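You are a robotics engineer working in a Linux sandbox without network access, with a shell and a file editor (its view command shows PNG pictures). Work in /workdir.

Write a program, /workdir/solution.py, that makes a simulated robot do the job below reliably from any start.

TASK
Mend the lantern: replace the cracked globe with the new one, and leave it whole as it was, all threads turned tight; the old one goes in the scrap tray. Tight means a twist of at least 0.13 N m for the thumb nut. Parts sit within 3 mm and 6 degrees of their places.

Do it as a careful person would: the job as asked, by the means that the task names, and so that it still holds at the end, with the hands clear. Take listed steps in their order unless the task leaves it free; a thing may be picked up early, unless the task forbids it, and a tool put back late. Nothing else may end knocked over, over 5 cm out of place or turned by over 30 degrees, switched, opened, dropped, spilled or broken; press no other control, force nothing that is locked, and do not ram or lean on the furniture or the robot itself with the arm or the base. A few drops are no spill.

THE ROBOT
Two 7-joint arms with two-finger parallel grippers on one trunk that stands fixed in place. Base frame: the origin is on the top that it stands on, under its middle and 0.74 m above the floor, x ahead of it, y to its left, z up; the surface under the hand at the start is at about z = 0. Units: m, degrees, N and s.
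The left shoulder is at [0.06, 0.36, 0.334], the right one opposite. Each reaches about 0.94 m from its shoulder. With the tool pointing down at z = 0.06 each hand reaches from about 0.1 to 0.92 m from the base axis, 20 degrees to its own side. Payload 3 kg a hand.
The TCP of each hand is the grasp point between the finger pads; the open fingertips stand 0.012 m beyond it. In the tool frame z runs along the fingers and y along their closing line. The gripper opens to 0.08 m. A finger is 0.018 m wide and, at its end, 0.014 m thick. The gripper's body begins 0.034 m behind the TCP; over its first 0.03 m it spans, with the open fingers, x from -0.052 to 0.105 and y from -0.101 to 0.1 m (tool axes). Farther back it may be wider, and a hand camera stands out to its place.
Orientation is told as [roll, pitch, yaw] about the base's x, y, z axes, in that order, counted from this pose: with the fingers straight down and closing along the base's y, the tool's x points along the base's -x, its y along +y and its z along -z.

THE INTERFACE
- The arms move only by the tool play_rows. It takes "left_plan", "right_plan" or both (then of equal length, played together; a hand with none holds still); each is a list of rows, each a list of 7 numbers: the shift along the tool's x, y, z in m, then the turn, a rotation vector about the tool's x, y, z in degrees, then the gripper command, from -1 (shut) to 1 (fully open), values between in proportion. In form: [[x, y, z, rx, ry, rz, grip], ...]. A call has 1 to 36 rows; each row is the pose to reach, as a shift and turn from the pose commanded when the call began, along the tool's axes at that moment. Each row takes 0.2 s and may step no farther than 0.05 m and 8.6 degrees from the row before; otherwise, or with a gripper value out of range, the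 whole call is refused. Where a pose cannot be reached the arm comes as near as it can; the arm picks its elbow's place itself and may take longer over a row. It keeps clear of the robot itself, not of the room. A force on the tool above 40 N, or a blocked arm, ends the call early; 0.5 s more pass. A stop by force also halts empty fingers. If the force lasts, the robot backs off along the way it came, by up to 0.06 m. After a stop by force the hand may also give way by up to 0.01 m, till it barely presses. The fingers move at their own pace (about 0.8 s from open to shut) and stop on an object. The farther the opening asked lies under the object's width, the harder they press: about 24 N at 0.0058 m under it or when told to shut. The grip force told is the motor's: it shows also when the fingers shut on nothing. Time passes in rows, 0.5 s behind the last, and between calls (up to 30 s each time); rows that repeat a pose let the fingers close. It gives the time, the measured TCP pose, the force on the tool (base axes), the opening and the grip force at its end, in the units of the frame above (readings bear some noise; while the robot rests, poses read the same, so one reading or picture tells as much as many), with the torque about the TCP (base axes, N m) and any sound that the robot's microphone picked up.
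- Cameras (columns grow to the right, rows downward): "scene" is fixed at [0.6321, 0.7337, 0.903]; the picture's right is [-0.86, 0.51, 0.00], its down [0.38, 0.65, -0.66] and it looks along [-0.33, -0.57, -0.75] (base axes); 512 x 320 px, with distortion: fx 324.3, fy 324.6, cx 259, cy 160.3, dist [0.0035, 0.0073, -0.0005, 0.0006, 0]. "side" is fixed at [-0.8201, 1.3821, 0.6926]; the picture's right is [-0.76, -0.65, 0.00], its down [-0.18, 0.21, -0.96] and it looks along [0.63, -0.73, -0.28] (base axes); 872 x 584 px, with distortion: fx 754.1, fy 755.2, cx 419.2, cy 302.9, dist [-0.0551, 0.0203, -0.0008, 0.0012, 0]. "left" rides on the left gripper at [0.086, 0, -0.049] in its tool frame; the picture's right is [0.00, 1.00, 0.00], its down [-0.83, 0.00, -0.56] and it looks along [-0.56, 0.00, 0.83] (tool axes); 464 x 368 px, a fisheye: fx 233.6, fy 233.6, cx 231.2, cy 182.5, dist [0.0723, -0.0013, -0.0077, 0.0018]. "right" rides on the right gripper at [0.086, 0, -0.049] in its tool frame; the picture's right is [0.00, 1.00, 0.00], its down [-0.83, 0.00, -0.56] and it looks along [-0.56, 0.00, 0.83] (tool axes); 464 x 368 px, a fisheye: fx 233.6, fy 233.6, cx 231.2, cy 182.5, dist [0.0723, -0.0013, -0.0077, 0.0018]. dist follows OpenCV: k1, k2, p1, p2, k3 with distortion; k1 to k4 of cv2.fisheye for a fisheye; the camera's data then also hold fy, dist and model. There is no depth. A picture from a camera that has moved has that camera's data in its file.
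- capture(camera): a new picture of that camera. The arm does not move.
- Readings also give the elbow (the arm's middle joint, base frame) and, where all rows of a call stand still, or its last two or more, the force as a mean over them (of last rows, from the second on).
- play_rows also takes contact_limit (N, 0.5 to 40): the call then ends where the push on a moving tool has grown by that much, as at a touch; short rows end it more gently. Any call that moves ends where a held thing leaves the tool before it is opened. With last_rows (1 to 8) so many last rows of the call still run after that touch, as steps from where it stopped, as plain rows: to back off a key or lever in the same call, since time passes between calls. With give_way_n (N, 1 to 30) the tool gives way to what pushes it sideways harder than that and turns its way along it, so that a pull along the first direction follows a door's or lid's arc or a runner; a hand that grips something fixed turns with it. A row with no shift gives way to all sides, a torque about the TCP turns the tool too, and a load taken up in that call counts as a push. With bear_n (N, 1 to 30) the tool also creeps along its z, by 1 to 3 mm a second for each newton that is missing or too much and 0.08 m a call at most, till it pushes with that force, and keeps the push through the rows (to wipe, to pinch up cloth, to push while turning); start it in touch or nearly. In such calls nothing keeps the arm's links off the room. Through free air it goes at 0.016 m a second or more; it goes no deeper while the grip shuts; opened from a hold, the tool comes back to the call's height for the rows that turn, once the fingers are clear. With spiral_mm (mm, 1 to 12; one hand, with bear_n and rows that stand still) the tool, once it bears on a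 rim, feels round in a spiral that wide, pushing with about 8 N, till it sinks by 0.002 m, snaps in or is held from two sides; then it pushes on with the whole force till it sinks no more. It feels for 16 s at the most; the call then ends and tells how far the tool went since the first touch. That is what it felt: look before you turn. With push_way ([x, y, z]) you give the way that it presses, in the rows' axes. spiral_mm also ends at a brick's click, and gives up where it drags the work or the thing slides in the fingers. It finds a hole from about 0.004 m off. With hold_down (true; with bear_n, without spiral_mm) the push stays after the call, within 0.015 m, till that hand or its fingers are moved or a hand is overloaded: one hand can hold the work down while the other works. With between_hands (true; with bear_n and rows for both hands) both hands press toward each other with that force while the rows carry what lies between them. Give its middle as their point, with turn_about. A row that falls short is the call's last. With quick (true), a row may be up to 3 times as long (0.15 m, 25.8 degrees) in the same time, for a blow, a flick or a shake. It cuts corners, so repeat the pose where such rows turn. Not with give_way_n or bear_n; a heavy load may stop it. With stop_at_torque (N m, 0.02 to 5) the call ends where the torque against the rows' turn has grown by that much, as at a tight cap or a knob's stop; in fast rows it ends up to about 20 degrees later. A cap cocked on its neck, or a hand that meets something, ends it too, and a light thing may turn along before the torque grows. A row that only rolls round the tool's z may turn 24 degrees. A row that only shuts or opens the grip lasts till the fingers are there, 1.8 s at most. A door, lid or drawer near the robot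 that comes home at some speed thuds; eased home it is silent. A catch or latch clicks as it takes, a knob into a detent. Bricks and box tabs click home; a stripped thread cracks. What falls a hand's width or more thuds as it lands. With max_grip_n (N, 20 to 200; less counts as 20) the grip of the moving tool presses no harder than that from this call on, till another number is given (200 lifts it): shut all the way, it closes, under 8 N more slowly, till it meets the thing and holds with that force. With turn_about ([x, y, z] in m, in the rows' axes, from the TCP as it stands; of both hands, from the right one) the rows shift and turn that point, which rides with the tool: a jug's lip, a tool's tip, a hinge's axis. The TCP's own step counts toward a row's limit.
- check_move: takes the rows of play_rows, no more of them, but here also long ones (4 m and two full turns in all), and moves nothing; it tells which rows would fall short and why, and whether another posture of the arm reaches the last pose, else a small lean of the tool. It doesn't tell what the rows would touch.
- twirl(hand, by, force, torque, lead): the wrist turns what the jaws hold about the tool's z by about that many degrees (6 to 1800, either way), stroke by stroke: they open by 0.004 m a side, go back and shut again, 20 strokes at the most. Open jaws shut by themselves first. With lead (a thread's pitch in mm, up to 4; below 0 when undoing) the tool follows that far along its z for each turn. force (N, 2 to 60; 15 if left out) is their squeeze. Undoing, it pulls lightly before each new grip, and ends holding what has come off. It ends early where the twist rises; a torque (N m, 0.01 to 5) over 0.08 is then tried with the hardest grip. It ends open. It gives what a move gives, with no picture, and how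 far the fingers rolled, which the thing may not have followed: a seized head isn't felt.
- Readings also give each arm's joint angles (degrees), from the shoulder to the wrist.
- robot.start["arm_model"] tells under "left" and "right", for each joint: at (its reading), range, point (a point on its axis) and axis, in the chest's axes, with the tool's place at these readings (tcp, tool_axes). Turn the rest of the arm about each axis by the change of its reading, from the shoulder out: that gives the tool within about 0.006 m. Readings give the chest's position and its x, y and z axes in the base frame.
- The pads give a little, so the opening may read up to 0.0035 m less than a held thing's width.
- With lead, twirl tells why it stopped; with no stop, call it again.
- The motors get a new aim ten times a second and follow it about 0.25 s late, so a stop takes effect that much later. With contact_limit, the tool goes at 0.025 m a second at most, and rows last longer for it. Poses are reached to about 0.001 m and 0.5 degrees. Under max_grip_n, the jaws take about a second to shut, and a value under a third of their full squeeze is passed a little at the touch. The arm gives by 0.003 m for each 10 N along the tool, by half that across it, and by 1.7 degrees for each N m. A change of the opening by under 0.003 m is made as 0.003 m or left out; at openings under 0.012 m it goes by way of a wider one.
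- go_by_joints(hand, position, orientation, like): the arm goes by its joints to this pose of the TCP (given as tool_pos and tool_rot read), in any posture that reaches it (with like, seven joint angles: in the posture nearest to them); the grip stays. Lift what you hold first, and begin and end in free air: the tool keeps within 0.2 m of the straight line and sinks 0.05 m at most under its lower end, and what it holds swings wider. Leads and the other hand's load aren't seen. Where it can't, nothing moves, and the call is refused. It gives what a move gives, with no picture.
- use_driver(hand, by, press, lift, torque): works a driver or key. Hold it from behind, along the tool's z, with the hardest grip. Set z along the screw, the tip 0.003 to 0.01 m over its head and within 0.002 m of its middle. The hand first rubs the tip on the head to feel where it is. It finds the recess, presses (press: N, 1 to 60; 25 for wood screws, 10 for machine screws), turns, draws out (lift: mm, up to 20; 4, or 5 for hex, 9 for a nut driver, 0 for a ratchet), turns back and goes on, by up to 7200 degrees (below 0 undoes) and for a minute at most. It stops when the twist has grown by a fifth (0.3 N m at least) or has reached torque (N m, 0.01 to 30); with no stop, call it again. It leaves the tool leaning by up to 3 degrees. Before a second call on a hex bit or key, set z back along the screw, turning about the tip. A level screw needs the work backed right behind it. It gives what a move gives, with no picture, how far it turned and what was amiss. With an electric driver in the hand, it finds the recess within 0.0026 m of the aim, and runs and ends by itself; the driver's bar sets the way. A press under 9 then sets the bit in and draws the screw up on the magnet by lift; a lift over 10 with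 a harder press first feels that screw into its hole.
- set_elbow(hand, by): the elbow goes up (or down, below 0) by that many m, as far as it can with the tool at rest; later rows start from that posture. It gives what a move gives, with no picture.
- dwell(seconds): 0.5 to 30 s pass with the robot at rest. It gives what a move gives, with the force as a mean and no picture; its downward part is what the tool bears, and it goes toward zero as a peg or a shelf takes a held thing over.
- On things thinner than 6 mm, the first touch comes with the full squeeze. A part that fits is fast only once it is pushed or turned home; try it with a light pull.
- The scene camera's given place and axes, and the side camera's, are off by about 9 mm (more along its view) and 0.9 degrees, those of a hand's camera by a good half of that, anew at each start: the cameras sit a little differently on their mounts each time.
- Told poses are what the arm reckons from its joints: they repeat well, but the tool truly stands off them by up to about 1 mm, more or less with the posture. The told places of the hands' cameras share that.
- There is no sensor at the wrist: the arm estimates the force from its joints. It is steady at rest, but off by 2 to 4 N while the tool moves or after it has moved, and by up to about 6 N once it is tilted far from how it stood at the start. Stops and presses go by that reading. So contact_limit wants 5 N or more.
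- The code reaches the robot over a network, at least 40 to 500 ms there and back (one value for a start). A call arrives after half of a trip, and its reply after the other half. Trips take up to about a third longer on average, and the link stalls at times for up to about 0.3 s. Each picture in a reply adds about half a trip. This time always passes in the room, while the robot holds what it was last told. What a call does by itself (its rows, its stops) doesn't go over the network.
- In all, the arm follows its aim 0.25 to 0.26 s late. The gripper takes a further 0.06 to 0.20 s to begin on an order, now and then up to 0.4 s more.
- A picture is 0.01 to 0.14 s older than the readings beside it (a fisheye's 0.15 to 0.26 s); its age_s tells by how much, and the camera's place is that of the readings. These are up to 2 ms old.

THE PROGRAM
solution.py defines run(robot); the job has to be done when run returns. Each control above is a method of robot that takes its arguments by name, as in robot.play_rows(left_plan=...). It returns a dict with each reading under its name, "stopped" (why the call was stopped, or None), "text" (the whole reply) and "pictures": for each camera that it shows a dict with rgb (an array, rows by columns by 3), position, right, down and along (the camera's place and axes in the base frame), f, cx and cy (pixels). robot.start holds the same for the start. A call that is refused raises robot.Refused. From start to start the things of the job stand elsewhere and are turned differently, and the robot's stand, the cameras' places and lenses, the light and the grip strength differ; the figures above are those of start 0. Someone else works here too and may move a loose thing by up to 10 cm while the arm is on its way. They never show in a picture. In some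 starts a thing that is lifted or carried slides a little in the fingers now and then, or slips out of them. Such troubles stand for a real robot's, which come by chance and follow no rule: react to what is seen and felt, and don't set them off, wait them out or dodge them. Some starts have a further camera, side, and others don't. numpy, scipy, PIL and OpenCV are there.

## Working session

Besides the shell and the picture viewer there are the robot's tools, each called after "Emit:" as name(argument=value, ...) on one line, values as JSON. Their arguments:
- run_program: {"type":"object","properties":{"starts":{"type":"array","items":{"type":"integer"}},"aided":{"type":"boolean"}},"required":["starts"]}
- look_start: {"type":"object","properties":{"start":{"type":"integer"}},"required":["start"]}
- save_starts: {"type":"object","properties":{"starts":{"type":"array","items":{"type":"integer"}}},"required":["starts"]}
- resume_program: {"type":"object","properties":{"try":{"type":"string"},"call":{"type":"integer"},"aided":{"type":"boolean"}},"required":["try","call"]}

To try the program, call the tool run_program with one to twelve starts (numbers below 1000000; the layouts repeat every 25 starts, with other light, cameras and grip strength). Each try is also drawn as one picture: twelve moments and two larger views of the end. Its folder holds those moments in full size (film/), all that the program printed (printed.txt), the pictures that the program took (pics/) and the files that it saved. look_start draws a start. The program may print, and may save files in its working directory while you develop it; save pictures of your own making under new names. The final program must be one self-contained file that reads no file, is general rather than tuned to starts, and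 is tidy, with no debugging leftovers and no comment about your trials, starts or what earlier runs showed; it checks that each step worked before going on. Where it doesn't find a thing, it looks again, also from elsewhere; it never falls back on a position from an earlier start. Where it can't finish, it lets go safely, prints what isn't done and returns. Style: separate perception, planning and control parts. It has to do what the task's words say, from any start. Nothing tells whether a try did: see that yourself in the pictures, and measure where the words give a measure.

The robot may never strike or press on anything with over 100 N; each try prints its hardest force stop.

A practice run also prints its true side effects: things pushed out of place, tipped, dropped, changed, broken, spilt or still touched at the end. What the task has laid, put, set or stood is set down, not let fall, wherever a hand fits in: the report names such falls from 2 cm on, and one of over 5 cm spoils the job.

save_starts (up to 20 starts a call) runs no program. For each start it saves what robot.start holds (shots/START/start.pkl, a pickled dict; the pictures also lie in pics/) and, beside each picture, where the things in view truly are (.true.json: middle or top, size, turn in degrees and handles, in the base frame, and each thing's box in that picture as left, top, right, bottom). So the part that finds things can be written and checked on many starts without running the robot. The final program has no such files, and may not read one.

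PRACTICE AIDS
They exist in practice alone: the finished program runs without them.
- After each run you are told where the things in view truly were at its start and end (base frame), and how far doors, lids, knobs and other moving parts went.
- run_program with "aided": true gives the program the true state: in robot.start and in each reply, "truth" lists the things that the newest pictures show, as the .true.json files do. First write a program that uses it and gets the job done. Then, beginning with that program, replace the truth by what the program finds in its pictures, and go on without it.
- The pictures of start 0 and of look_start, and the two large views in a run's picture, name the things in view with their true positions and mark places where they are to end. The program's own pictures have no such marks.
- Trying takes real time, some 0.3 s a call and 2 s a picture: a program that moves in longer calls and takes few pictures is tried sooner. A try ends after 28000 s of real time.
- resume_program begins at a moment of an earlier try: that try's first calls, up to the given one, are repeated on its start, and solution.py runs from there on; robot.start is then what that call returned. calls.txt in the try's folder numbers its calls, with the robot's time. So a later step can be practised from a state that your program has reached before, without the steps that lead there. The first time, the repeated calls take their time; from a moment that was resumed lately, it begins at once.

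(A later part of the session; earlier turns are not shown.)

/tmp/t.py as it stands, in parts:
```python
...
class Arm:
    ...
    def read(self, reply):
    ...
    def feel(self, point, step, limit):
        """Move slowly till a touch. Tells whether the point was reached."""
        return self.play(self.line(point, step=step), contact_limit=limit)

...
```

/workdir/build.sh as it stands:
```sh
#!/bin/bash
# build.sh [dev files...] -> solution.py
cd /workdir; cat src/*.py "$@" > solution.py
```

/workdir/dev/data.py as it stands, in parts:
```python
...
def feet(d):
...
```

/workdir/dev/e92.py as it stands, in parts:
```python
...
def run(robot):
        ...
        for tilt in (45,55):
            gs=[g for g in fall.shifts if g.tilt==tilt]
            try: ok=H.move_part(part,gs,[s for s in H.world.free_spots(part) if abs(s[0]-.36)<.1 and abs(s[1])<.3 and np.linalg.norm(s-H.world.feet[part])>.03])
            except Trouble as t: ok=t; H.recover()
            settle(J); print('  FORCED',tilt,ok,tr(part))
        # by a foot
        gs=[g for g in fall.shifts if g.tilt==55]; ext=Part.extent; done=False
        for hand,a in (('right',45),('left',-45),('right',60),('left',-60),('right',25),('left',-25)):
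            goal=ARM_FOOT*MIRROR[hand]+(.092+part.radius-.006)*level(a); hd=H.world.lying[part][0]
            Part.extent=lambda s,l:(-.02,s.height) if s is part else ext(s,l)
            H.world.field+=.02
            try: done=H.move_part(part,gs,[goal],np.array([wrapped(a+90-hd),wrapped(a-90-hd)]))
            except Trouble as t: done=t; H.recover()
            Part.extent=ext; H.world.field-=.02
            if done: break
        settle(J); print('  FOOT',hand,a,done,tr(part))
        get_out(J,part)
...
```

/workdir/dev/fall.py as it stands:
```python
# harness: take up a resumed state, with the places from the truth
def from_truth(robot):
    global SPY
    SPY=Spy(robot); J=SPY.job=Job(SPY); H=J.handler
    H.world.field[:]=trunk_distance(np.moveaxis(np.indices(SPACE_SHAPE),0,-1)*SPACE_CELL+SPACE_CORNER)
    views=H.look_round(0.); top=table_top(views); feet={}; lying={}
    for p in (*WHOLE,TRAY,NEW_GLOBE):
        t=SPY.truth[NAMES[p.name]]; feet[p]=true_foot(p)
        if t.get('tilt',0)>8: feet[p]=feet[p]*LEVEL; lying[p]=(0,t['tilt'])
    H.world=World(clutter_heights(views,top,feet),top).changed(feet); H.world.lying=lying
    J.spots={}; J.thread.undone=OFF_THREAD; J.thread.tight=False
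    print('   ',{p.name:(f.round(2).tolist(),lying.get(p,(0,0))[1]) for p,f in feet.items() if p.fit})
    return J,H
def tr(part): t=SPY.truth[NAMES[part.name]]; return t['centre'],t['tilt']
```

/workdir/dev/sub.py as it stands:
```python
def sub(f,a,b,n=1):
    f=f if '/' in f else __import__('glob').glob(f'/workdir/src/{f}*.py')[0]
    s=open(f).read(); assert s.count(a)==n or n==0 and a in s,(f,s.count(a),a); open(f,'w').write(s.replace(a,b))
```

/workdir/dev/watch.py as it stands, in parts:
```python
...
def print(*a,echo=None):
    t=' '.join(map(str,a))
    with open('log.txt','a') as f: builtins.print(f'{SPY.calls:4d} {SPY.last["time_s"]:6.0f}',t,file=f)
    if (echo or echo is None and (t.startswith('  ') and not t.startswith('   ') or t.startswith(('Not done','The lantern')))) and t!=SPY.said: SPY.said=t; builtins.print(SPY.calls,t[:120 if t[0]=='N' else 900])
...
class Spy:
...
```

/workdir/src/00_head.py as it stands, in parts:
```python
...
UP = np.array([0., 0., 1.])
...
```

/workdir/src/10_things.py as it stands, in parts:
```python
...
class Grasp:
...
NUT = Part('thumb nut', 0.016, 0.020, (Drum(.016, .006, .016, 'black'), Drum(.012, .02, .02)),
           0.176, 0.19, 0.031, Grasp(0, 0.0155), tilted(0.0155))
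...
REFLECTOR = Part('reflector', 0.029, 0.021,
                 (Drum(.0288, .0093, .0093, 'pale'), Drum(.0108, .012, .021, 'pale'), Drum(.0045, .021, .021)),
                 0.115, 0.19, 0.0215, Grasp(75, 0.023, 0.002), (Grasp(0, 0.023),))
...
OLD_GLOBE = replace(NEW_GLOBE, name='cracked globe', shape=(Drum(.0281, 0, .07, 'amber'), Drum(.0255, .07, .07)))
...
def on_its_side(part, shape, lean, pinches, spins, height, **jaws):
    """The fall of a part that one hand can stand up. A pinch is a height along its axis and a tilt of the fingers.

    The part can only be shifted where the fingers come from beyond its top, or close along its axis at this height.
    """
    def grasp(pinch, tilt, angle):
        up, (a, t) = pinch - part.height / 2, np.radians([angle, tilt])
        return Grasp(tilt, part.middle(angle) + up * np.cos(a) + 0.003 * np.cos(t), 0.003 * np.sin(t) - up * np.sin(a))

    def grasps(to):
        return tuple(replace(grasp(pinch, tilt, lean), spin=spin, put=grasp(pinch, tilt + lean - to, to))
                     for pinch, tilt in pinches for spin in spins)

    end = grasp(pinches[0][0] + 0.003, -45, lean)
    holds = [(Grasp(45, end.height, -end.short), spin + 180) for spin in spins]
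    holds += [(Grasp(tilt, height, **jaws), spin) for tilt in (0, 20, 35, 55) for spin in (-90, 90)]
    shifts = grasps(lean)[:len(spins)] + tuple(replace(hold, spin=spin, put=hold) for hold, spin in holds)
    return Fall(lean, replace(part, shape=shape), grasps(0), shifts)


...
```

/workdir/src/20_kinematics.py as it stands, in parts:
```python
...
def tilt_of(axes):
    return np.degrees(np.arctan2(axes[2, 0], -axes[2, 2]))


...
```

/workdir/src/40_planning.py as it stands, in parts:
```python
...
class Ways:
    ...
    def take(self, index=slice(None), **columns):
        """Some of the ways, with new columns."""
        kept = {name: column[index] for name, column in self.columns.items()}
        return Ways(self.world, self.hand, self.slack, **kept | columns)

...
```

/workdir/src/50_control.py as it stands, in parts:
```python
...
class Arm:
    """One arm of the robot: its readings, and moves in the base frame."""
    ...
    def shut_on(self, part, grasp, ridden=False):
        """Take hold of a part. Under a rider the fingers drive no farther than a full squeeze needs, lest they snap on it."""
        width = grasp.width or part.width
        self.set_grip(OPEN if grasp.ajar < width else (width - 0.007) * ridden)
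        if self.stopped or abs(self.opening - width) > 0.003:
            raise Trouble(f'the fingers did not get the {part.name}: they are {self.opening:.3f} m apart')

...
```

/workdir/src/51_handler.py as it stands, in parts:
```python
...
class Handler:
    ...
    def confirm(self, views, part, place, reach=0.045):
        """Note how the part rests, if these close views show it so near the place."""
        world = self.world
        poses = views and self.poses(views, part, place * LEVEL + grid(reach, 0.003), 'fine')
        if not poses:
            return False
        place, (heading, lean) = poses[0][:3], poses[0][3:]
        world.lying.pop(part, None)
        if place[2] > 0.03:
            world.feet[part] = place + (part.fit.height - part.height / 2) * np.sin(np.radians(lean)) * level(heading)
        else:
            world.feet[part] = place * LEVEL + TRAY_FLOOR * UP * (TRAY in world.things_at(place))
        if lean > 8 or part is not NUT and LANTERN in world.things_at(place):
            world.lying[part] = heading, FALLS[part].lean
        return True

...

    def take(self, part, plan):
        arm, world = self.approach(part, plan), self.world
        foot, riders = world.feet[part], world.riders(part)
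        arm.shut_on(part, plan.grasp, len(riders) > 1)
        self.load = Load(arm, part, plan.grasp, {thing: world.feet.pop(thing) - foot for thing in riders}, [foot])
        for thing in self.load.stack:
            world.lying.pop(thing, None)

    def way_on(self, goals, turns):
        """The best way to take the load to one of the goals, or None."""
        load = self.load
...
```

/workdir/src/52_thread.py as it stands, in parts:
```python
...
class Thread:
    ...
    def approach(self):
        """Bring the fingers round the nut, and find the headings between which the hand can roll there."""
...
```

Emit:
run_program(starts=[24], aided=true)

```text
start 24: the program ran to its end; ended at 94 s after 53 calls; force stops 0; side effects: none; picture: runs/092_start24/film.png
truly, at the start (base frame, m): lantern base middle [0.257, 0.194, 0.095], turned -121.0 degrees; new globe middle [0.102, 0.216, 0.035], turned 10.0 degrees; lantern reflector middle [0.259, 0.197, 0.126], turned -121.0 degrees; wire guard middle [0.259, 0.197, 0.101], turned -121.0 degrees; lantern hood middle [0.259, 0.197, 0.158], turned -121.0 degrees; thumb nut middle [0.259, 0.197, 0.186], turned -121.0 degrees; cracked globe middle [0.259, 0.197, 0.087], turned -121.0 degrees; lamp scrap top [0.171, 0.008, 0.004], turned -92.0 degrees; leaflet middle [0.486, 0.481, 0.133], turned -84.0 degrees; spare globes box middle [0.55, 0.0, 0.045], turned -89.0 degrees; lamp cells box middle [0.55, -0.24, 0.035], turned -92.0 degrees
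truly, at the end (base frame, m): lantern base middle [0.257, 0.194, 0.095], turned -121.0 degrees; new globe middle [0.102, 0.216, 0.035], turned 10.0 degrees; lantern reflector middle [0.259, 0.197, 0.126], turned -121.0 degrees; wire guard middle [0.259, 0.197, 0.101], turned -121.0 degrees; lantern hood middle [0.259, 0.197, 0.158], turned -121.0 degrees; thumb nut middle [0.259, 0.197, 0.186], turned -121.0 degrees; cracked globe middle [0.259, 0.197, 0.087], turned -121.0 degrees; lamp scrap top [0.171, 0.008, 0.004], turned -92.0 degrees; scrap tray middle [0.171, 0.008, 0.018], turned -92.0 degrees
37   left right 45 55 [(160, 40), (150, 30), (140, 20), (130, 10), (120, 0), (110, -8), (100, -16), (90, -23)] left hand would fall short: row 12, 13, 14, 15 (row 12: the arm would meet the robot's body; short by 0.007 m and 0.0 degrees; no clear posture reaches the last pose from here)
40   left right 70 55 [(160, 36), (150, 30), (140, 20), (130, 10), (120, 0), (110, -9), (100, -16), (90, -23)] left hand would fall short: row 12, 13, 14, 15 (row 12: the arm would meet the robot's body; short by 0.007 m and 0.0 degrees; no clear posture reaches the last pose from here)
40   none left 20 55
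50   right right 60 55 [(160, 40), (150, 30), (140, 20), (130, 10), (120, 0), (110, -8), (100, -17), (90, -23)] right hand would fall short: row 12, 13, 14, 15 (row 12: the arm would meet the robot's body; short by 0.007 m and 0.0 degrees; no clear posture reaches the last pose from here)
50   none left 45 45
50   none left 45 35
```

```bash
cd /workdir/dev; python3 - <<'E'
from sub import sub
sub('10',"""    holds += [(Grasp(tilt, height, **jaws), spin) for tilt in (0, 20, 35, 55) for spin in (-90, 90)]""",
"""    holds += [(Grasp(tilt, height, 0.008 * (tilt > 50), **jaws), spin) for tilt in (0, 20, 35, 55) for spin in (-90, 90)]""")
s=open('e92.py').read()
s=s.replace("(.092+part.radius-.006)","(.081+part.radius)")
open('e92.py','w').write(s)
E
cd ..; ./build.sh dev/watch.py dev/fall.py dev/e92.py
```

```text
(no output)
```

Emit:
resume_program(try="085_start1058", call=565, aided=true)

```text
start 1058: the program ran to its end; ended at 1504 s after 242 calls; force stops 0; side effects: none; picture: runs/093_start1058/film.png
truly, at the start (base frame, m): lantern base middle [0.022, 0.207, 0.095], turned -79.0 degrees; new globe middle [0.184, 0.235, 0.035], turned 46.0 degrees; wire guard middle [0.022, 0.21, 0.101], turned -79.0 degrees; lantern hood middle [0.022, 0.21, 0.158], turned -79.0 degrees; thumb nut middle [0.022, 0.21, 0.186], turned -79.0 degrees; cracked globe middle [0.022, 0.21, 0.087], turned -79.0 degrees; lamp scrap top [0.175, 0.032, 0.004], turned -174.0 degrees; leaflet middle [0.407, 0.547, 0.133], turned -78.0 degrees; spare globes box middle [0.55, 0.0, 0.045], turned -89.0 degrees
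truly, at the end (base frame, m): lantern base middle [0.025, 0.204, 0.095], turned -76.0 degrees; new globe middle [0.327, 0.348, 0.028], turned 18.0 degrees; lantern reflector middle [0.179, 0.035, 0.078], turned -106.0 degrees; wire guard middle [0.388, 0.181, 0.048], turned 177.0 degrees; lantern hood middle [0.361, -0.002, 0.018], turned -75.0 degrees; thumb nut middle [0.298, 0.117, 0.01], turned -147.0 degrees; cracked globe middle [0.178, 0.034, 0.039], turned -106.0 degrees; lamp scrap top [0.175, 0.032, 0.004], turned -174.0 degrees
68   nothing bears the guard
79   LAID ([0.236, -0.276, 0.035], 105)
114   FORCED 45 nothing bears the guard ([0.268, -0.244, 0.035], 105)
149   FORCED 55 the guard has slipped out of the fingers ([0.27, -0.208, 0.035], 105)
182   FOOT right 45 True ([0.158, -0.251, 0.035], 105)
207   OUT ([0.389, 0.209, 0.035], 105)
227   nothing bears the guard
238   END ([0.388, 0.181, 0.048], 0)
```

Emit:
run_program(starts=[5], aided=true)

```text
start 5: the program ran to its end; ended at 290 s after 132 calls; force stops 0; side effects: none; picture: runs/094_start5/film.png
truly, at the start (base frame, m): lantern base middle [0.286, 0.316, 0.095], turned -99.0 degrees; new globe middle [0.224, 0.132, 0.035], turned 171.0 degrees; lantern reflector middle [0.286, 0.319, 0.126], turned -99.0 degrees; wire guard middle [0.286, 0.319, 0.101], turned -99.0 degrees; lantern hood middle [0.286, 0.319, 0.158], turned -99.0 degrees; thumb nut middle [0.286, 0.319, 0.186], turned -99.0 degrees; cracked globe middle [0.286, 0.319, 0.087], turned -99.0 degrees; lamp scrap top [0.194, -0.158, 0.004], turned -65.0 degrees; leaflet middle [0.524, 0.435, 0.133], turned -77.0 degrees; spare globes box middle [0.65, 0.0, 0.045], turned -89.0 degrees
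truly, at the end (base frame, m): lantern base middle [0.286, 0.316, 0.095], turned -99.0 degrees; new globe middle [0.268, 0.03, 0.035], turned 132.0 degrees; lantern reflector middle [0.286, 0.319, 0.126], turned -99.0 degrees; wire guard middle [0.286, 0.319, 0.101], turned -99.0 degrees; lantern hood middle [0.286, 0.319, 0.158], turned -99.0 degrees; thumb nut middle [0.286, 0.319, 0.186], turned -99.0 degrees; cracked globe middle [0.286, 0.319, 0.087], turned -99.0 degrees; lamp scrap top [0.194, -0.158, 0.004], turned -65.0 degrees
46   the left hand did not get there: stopped in row 4 (left hand): the held thing left the tool; the commanded pose is now the measured one
56   LAID ([0.191, 0.075, 0.028], 90)
56   FORCED 45 False ([0.191, 0.075, 0.028], 90)
79   FORCED 55 True ([0.268, 0.061, 0.028], 90)
94   the right hand did not get there: it fell short
100   the new globe is not to be seen
106   FOOT left -60 the right hand did not get there: it fell short ([0.281, 0.042, 0.028], 90)
129   OUT ([0.268, 0.03, 0.035], 0)
129   END ([0.268, 0.03, 0.035], 0)
```

```bash
cd /workdir; awk '$1>=114 && $1<=230' runs/093_start1058/log.txt | grep -v "\[truth\]\|fallen" | cut -c1-150; awk '$1>=125 && $1<=142' runs/093_start1058/calls.txt | tr '\n' ';' | cut -c1-600
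```

```text
 114   1221   FORCED 45 nothing bears the guard ([0.268, -0.244, 0.035], 105)
 114   1221      right tilt 55 hd 148.65898705337582 goal [ 0.27 -0.21  0.  ] merit 3.9
 129   1257       shut guard 4.0
 129   1257      carry height 0.03 turn 0.0 goal [ 0.27 -0.21  0.  ]
 131   1258       [stop] play_rows stopped in row 1 (right hand): the held thing left the tool; the commanded pose is now the measured one
 137   1274      recovered; missing ['guard'] load None
 137   1274 look for the guard
 149   1296   FORCED 55 the guard has slipped out of the fingers ([0.27, -0.208, 0.035], 105)
 149   1296      right tilt 55 hd 142.7154008861119 goal [ 0.14 -0.28  0.  ] merit -0.4
 163   1329       shut guard 4.0
 163   1329      carry height 0.03 turn 82.28459911388813 goal [ 0.144 -0.276  0.   ]
 165   1332       [stop] play_rows stopped in row 5 (right hand): the force on the tool changed by as much as was asked; the commanded pose now l
 165   1334       sink gap 20.2 off [3.6, 3.0, 20.2] force [-0.5  0.7  1.1]
 167   1336       [stop] play_rows stopped in row 9 (right hand): the force on the tool changed by as much as was asked; the commanded pose now l
 167   1338       sink gap -1.4 off [3.9, 2.6, -1.4] force [-0.8  0.6  2.2]
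 171   1344 look for the guard
 182   1366   FOOT right 45 True ([0.158, -0.251, 0.035], 105)
 182   1366 stand the guard up
 182   1366      left tilt 55 hd 225.97551283618398 goal [0.39 0.21 0.  ] merit -4.9
 195   1394       shut guard 4.0
 195   1394      carry height 0.053 turn -165.0 goal [0.39 0.21 0.  ]
 198   1403       [stop] play_rows stopped in row 10 (left hand): the force on the tool changed by as much as was asked; the commanded pose now l
 198   1406       sink gap 0.1 off [0.2, -0.7, 0.1] force [-1.  -0.2  3.5]
 202   1412 look for the guard
 207   1419   OUT ([0.389, 0.209, 0.035], 105)
 207   1419 stand the guard up
 207   1419      right tilt -20 hd 328.2303791623843 goal [0.39 0.18 0.  ] merit 2.7
 224   1458       shut guard 25.4
 224   1458      carry height 0.03 turn 30.0 goal [0.39 0.18 0.  ]
 227   1470   nothing bears the guard
125 225.8 s play_rows;126 227.7 s play_rows;127 229.2 s play_rows;128 230.4 s play_rows;129 232.2 s play_rows;130 232.8 s capture;131 234.8 s play_rows;132 235.8 s play_rows;133 236.9 s play_rows;134 238.3 s play_rows;135 239.8 s play_rows;136 242.1 s play_rows;137 243.7 s play_rows;138 244.3 s capture;139 246.4 s play_rows;140 247.4 s play_rows;141 248.9 s play_rows;142 250.3 s play_rows;
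```

```bash
cd /workdir/dev; python3 - <<'E'
from sub import sub
sub('51',"""    def take(self, part, plan):
        arm, world = self.approach(part, plan), self.world
        foot, riders = world.feet[part], world.riders(part)
        arm.shut_on(part, plan.grasp, len(riders) > 1)
""","""    def take(self, part, plan):
        \"\"\"Take hold of a part. If the fingers stop on something wider, it has to be looked at anew.\"\"\"
        arm, world = self.approach(part, plan), self.world
        foot, riders = world.feet[part], world.riders(part)
        try:
            arm.shut_on(part, plan.grasp, len(riders) > 1)
        except Trouble:
            self.missing = [part] if arm.opening > part.width else []
            raise
""")
sub('51',"if lean > 8 or part is not NUT","if lean > (8 if part is NUT else 5) or part is not NUT")
open('e94.py','w').write('''# resumed state: go on with the job till the reflector is on
def run(robot):
    J,H=from_truth(robot); H.first_edges=0; H.first_bare=1.; H.world.lying={}
    H.world.feet[REFLECTOR]=H.world.feet[OLD_GLOBE]+.063*UP
    left=J.steps_left; J.steps_left=lambda:[x for x in left() if 'reflector' in x[0] or x[0].startswith('look')]
    J.run(); print('  END',tr(REFLECTOR))
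''')
E
cd ..; ./build.sh dev/watch.py dev/fall.py dev/e94.py
```

```text
(no output)
```

Emit:
resume_program(try="085_start1041", call=280, aided=true)

```text
start 1041: the program ran to its end; ended at 675 s after 133 calls; force stops 0; side effects: none; picture: runs/095_start1041/film.png
truly, at the start (base frame, m): lantern base middle [0.131, -0.125, 0.095], turned -84.0 degrees; new globe middle [0.358, -0.354, 0.035], turned 97.0 degrees; lantern reflector middle [0.131, -0.122, 0.126], turned -84.0 degrees; wire guard middle [0.131, -0.122, 0.101], turned -84.0 degrees; lantern hood middle [0.131, -0.122, 0.158], turned -84.0 degrees; thumb nut middle [0.131, -0.122, 0.186], turned -84.0 degrees; cracked globe middle [0.131, -0.122, 0.087], turned -84.0 degrees; lamp scrap top [0.143, -0.551, 0.004], turned -125.0 degrees; leaflet middle [0.504, 0.167, 0.133], turned -71.0 degrees; spare globes box middle [0.65, -0.4, 0.045], turned -89.0 degrees
truly, at the end (base frame, m): lantern base middle [0.138, -0.123, 0.095], turned -62.0 degrees; new globe middle [0.137, -0.12, 0.087], turned 70.0 degrees; lantern reflector middle [0.136, -0.12, 0.126], turned -125.0 degrees; wire guard middle [0.15, 0.059, 0.048], turned -63.0 degrees; lantern hood middle [0.27, -0.06, 0.018], turned -63.0 degrees; thumb nut middle [0.27, -0.212, 0.01], turned 161.0 degrees; cracked globe middle [0.33, -0.48, 0.035], turned -121.0 degrees; lamp scrap top [0.143, -0.551, 0.004], turned -125.0 degrees; scrap tray middle [0.143, -0.551, 0.018], turned -125.0 degrees
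40   the reflector is not to be seen
133 The lantern is mended.
133   END ([0.136, -0.12, 0.126], 0)
```

```bash
cd /workdir; grep -v "\[truth\]\|\[stop\]\|_base " runs/095_start1041/log.txt | cut -c1-150 | head -40
```

```text
  26    499     {'cracked globe': ([0.33, -0.48, 0.0], 0), 'reflector': ([0.33, -0.48, 0.07], 0), 'guard': ([0.15, 0.06, -0.0], 0), 'hood': ([0.27, -0
  26    499 put on the reflector
  35    518      right tilt 75 hd 217.5 goal [ 0.14 -0.12  0.12] merit -0.9
  38    522       find p011_r_look cracked globe 2 shift [0.7, -0.4, 1.5] q 0.54 top 0.58 err [0.7, -0.4]
  40    524       find p012_r_look cracked globe 2 shift [0.9, 1.2, -0.2] q 0.52 top 0.38 err [1.6, 0.9]
  40    524   the reflector is not to be seen
  41    529      recovered; missing ['reflector'] load None
  41    529 look for the reflector
  47    536       fallen p014_r_seek reflector fine 2 0.11 [0.329, -0.513, 0.0] [14.0, 0.0] true [0.328, -0.482, 0.076] 7
  47    536       fallen p014_r_seek reflector fine 2 0.12 [0.34, -0.508, -0.0] [5.0, 180.0] true [0.328, -0.482, 0.076] 7
  47    536       fallen p014_r_seek reflector fine 2 0.68 [0.329, -0.481, 0.064] [-5.0, 0.0] true [0.328, -0.482, 0.076] 7
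  47    536       fallen p014_r_seek reflector fine 2 0.77 [0.328, -0.481, 0.065] [12.0, 7.0] true [0.328, -0.482, 0.076] 7
  47    536 stand the reflector up
  47    536      right tilt 0 hd 11.794289670513061 goal [ 0.3  -0.63  0.  ] merit 4.0
  50    544       fallen p015_r_look reflector fine 1 true [0.328, -0.482, 0.076] 7
  50    544       fallen p015_r_look reflector fine 1 true [0.328, -0.482, 0.076] 7
  50    544       fallen p015_r_look reflector fine 1 0.50 [0.331, -0.481, 0.071] [-1.0, 0.0] true [0.328, -0.482, 0.076] 7
  50    544       fallen p015_r_look reflector fine 1 0.64 [0.332, -0.48, 0.071] [28.0, 12.0] true [0.328, -0.482, 0.076] 7
  52    546       fallen p016_r_look reflector fine 1 true [0.328, -0.482, 0.076] 7
  52    546       fallen p016_r_look reflector fine 1 true [0.328, -0.482, 0.076] 7
  52    546       fallen p016_r_look reflector fine 1 0.59 [0.329, -0.481, 0.065] [-10.0, 0.0] true [0.328, -0.482, 0.076] 7
  52    546       fallen p016_r_look reflector fine 1 0.78 [0.329, -0.481, 0.067] [27.0, 10.0] true [0.328, -0.482, 0.076] 7
  57    553       shut reflector 20.9
  57    553      carry height 0.03 turn 0.0 goal [ 0.3  -0.63  0.  ]
  60    561       sink gap -0.1 off [-0.2, 0.4, -0.1] force [-1.4  1.3  3.4]
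  63    564       find p017_r_left reflector 1 shift [-0.1, 0.4, 1.4] q 0.73 top 0.73 err [2.9, 1.4]
  64    567 put on the reflector
  75    585      right tilt 0 hd 330.0 goal [ 0.33 -0.48  0.06] merit 1.6
  77    587       find p020_r_look reflector 1 shift [-1.2, -0.3, 1.8] q 0.77 top 0.77 err [1.7, 1.1]
  79    590       find p021_r_look reflector 1 shift [1.1, -1.4, 2.1] q 0.67 top 0.67 err [2.8, -0.3]
  84    596       shut reflector 21.1
  84    596      carry height 0.03 turn 30.0 goal [ 0.331 -0.48   0.063]
  90    607       sink gap 0.1 off [0.0, 0.5, 0.1] force [-0.7  1.2  2.6]
  93    610       find p022_r_left cracked globe 2 shift [0.1, 0.7, 0.7] q 0.56 top 0.43 err [1.0, 0.7]
  93    610   the reflector is not to be seen
  94    615      recovered; missing ['reflector'] load None
  94    615 look for the reflector
  99    620       fallen p024_r_seek reflector fine 2 0.07 [0.29, -0.48, -0.0] [-73.0, -0.0] true [0.329, -0.479, 0.074] 0
  99    620       fallen p024_r_seek reflector fine 2 0.11 [0.29, -0.476, -0.0] [-22.0, 180.0] true [0.329, -0.479, 0.074] 0
  99    620       fallen p024_r_seek reflector fine 2 0.71 [0.33, -0.479, 0.063] [-2.0, 0.0] true [0.329, -0.479, 0.074] 0
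```

```bash
cd /workdir; awk '$1>=99' runs/095_start1041/log.txt | grep -v "\[truth\]\|\[stop\]\|_base " | cut -c1-150 | head -12; echo; grep -h "fallen.*reflector fine" runs/*/log.txt | grep -E ", 0\.0[5-7][0-9]*\] \[" | grep -E "0\.07[0-9]*\] [0-3]$" | awk '{$1=$2=$3=$5=$6="";print}' | cut -c1-100 | tail -24
```

```text
  99    620       fallen p024_r_seek reflector fine 2 0.07 [0.29, -0.48, -0.0] [-73.0, -0.0] true [0.329, -0.479, 0.074] 0
  99    620       fallen p024_r_seek reflector fine 2 0.11 [0.29, -0.476, -0.0] [-22.0, 180.0] true [0.329, -0.479, 0.074] 0
  99    620       fallen p024_r_seek reflector fine 2 0.71 [0.33, -0.479, 0.063] [-2.0, 0.0] true [0.329, -0.479, 0.074] 0
  99    620       fallen p024_r_seek reflector fine 2 0.70 [0.33, -0.479, 0.063] [-1.0, 3.0] true [0.329, -0.479, 0.074] 0
  99    620 put on the reflector
 108    635      right tilt 75 hd 225.0 goal [ 0.14 -0.12  0.12] merit -1.1
 111    638       find p027_r_look cracked globe 2 shift [1.1, 0.4, 0.3] q 0.65 top 0.78 err [2.1, 1.1]
 113    640       find p028_r_look cracked globe 2 shift [-0.2, -0.2, -0.3] q 0.73 top 0.86 err [1.9, 0.9]
 116    646       shut reflector 20.7
 116    646      carry height 0.03 turn -30.0 goal [ 0.138 -0.12   0.115]
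 124    661       sink gap 0.3 off [-0.2, 0.6, 0.3] force [-1.  -0.3 -0.6]
 127    664       find p029_r_left lantern 4 shift [-0.1, 0.4, -0.1] q 0.56 top 0.68 err [1.1, 0.9]

   p024_r_seek   2 0.71 [0.33, -0.479, 0.063] [-2.0, 0.0] true [0.329, -0.479, 0.074] 0
   p024_r_seek   2 0.70 [0.33, -0.479, 0.063] [-1.0, 3.0] true [0.329, -0.479, 0.074] 0
```

```bash
cd /workdir; awk '$1>=202 && $1<=232 {printf "%s:%s ",$1,$2}' runs/084_start1054/calls.txt; cat > dev/e95.py <<'E'
def run(robot):
    global SPY
    SPY=Spy(robot); a=Arm(SPY,'right'); a.asked=0.
    builtins.print(robot.start['text'][:500]); builtins.print(a.point,a.joints,a.force,a.opening,tilt_of(a.axes),a.heading)
    a.tilt=tilt_of(a.axes)
    for i in range(4):
        ok=a.feel(np.r_[a.aim[0][:2],.0195],.005,12); builtins.print(ok,a.point,a.force,a.joints,SPY.last['text'][:260].replace('\n',' '))
E
./build.sh dev/watch.py dev/e95.py
```

```text
202:390.4 203:391.9 204:395.3 205:397.1 206:398.2 207:399.4 208:400.6 209:401.7 210:402.9 211:404.3 212:406.4 213:407.6 214:408.8 215:409.9 216:411.1 217:412.3 218:413.6 219:415.8 220:416.9 221:418.1 222:419.3 223:420.4 224:421.6 225:423.2 226:426.5 227:429.4 228:431.2 229:432.6 230:433.3 231:435.9 232:443.2 
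```

Emit:
resume_program(try="084_start1054", call=206, aided=true)

```text
start 1054: the program ran to its end; ended at 403 s after 4 calls; force stops 0; side effects: lamp nut is still touched; picture: runs/096_start1054/film.png
truly, at the start (base frame, m): lantern base middle [0.154, -0.019, 0.095], turned -53.0 degrees; new globe middle [0.158, 0.135, 0.035], turned -162.0 degrees; wire guard middle [0.152, -0.017, 0.101], turned -53.0 degrees; lantern hood middle [0.152, -0.017, 0.158], turned -53.0 degrees; thumb nut middle [0.152, -0.017, 0.186], turned -53.0 degrees; cracked globe middle [0.152, -0.017, 0.087], turned -53.0 degrees; lamp scrap top [0.16, -0.189, 0.004], turned -113.0 degrees; spare globes box middle [0.6, -0.05, 0.045], turned -89.0 degrees; lamp cells box middle [0.6, -0.29, 0.035], turned -92.0 degrees; leaflet middle [0.475, 0.372, 0.133], turned -75.0 degrees
truly, at the end (base frame, m): lantern base middle [0.153, -0.022, 0.095], turned -49.0 degrees; new globe middle [0.158, 0.135, 0.035], turned -162.0 degrees; wire guard middle [0.151, -0.019, 0.101], turned -48.0 degrees; lantern hood middle [0.151, -0.019, 0.158], turned -48.0 degrees; thumb nut middle [0.06, 0.18, 0.047], turned -150.0 degrees; cracked globe middle [0.151, -0.02, 0.087], turned -48.0 degrees; lamp scrap top [0.16, -0.189, 0.004], turned -113.0 degrees; scrap tray middle [0.16, -0.189, 0.018], turned -113.0 degrees; leaflet middle [0.475, 0.372, 0.133], turned -75.0 degrees
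time_s: 398.2
left_tool_pos: [0.0597, 0.8022, 0.3673]
left_tool_rot: [0.0, 45.8, 89.9]
left_contact_force: [0.9, 0.6, -1.4]
left_torque: [-0.11, -0.06, -0.12]
left_opening: 0.08
left_grip_force: 0.1
left_joint angles: [-88.6, 10.8, -1.5, 99.2, 0.1, 115.8, -0.3]
left_elbow: [0.061, 0.4998, 0.629]
right_tool_pos: [0.0599, 0.1799, 0.0525]
right_tool_rot: [0.1, -0.2, -45.2]
right_contact_force: [-0.7, -2.0, 1.0]
right_torque: [0.28, -0.04, 0.07]
right_opening: 0.0304
right_grip_force: 43.9
right_joi
[0.0599 0.1799 0.0525] [  27.    55.6   61.8  122.4  -69.9   51.  -181.5] [-0.7 -2.   1. ] 0.0304 -0.20000030461533194 134.80034906549596
False [0.0599 0.1799 0.0525] [-0.8 -2.   1. ] [  27.    55.6   61.8  122.4  -69.9   51.  -181.5] time_s: 399.4 left_tool_pos: [0.0597, 0.8022, 0.3673] left_tool_rot: [0.0, 45.8, 89.9] left_contact_force: [0.9, 0.6, -1.5] left_torque: [-0.12, -0.06, -0.11] left_opening: 0.08 left_grip_force: 0.0 left_joint angles: [-88.6, 10.8, -1.5, 99.2, 0.1, 115.8, -0.3
False [0.0599 0.1799 0.0525] [-0.8 -2.1  1. ] [  27.    55.6   61.8  122.4  -69.9   51.  -181.5] time_s: 400.6 left_tool_pos: [0.0597, 0.8022, 0.3673] left_tool_rot: [0.0, 45.8, 89.9] left_contact_force: [0.9, 0.7, -1.5] left_torque: [-0.13, -0.06, -0.13] left_opening: 0.08 left_grip_force: 0.0 left_joint angles: [-88.6, 10.8, -1.5, 99.2, 0.1, 115.8, -0.3
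False [0.0599 0.1799 0.0525] [-0.8 -2.   1. ] [  27.    55.6   61.8  122.4  -69.9   51.  -181.5] time_s: 401.7 left_tool_pos: [0.0597, 0.8022, 0.3673] left_tool_rot: [0.0, 45.8, 89.9] left_contact_force: [0.9, 0.6, -1.5] left_torque: [-0.12, -0.06, -0.12] left_opening: 0.08 left_grip_force: 0.1 left_joint angles: [-88.6, 10.8, -1.5, 99.2, 0.1, 115.8, -0.3
False [0.0599 0.1799 0.0525] [-0.8 -2.1  0.9] [  27.    55.6   61.8  122.4  -69.9   51.  -181.5] time_s: 402.9 left_tool_pos: [0.0597, 0.8022, 0.3673] left_tool_rot: [0.0, 45.8, 89.9] left_contact_force: [0.9, 0.7, -1.5] left_torque: [-0.12, -0.07, -0.13] left_opening: 0.08 left_grip_force: 0.1 left_joint angles: [-88.6, 10.8, -1.5, 99.2, 0.1, 115.8, -0.3
```

```bash
cd /workdir; ls; ls dev | head -80; cat build.sh; wc -l src/*.py; awk 'length>130' src/*.py | head; cat dev/e95.py
```

```text
build.sh
dev
old
pics
runs
shots
solution.py
src
start0
a_.py
aided.py
b_.py
base.py
bench.py
br.py
br2.py
br3.py
cal1.py
cal2.py
col.py
creep.py
curve.py
data.py
dbg.py
devlib.py
drop.py
e1.py
e10.py
e11.py
e12.py
e13.py
e14.py
e2.py
e3.py
e4.py
e5.py
e6.py
e60.py
e61.py
e62.py
e63.py
e64.py
e7.py
e70.py
e71.py
e72.py
e73.py
e8.py
e80.py
e81.py
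e82.py
e83.py
e84.py
e9.py
e90.py
e91.py
e92.py
e93.py
e94.py
e95.py
f1.py
f2.py
f3.py
f4.py
f5.py
f6.py
fall.py
feas.py
find.pkl
fing.pkl
fing0.py
fing1.py
fing2.py
fing3.py
fing4.py
fing5.py
fingfit.pkl
g1.py
g2.py
kin.py
lay.py
lay2.py
lie.py
m2.py
maps.pkl
mkmaps.py
mock.py
mod1.py
mont.py
#!/bin/bash
# build.sh [dev files...] -> solution.py
cd /workdir; cat src/*.py "$@" > solution.py
    26 src/00_head.py
   129 src/10_things.py
   129 src/20_kinematics.py
    67 src/30_camera.py
   178 src/31_view.py
    91 src/32_map.py
   117 src/33_sight.py
   446 src/40_planning.py
   148 src/50_control.py
   489 src/51_handler.py
   136 src/52_thread.py
   151 src/60_job.py
  2107 total
def run(robot):
    global SPY
    SPY=Spy(robot); a=Arm(SPY,'right'); a.asked=0.
    builtins.print(robot.start['text'][:500]); builtins.print(a.point,a.joints,a.force,a.opening,tilt_of(a.axes),a.heading)
    a.tilt=tilt_of(a.axes)
    for i in range(4):
        ok=a.feel(np.r_[a.aim[0][:2],.0195],.005,12); builtins.print(ok,a.point,a.force,a.joints,SPY.last['text'][:260].replace('\n',' '))
```

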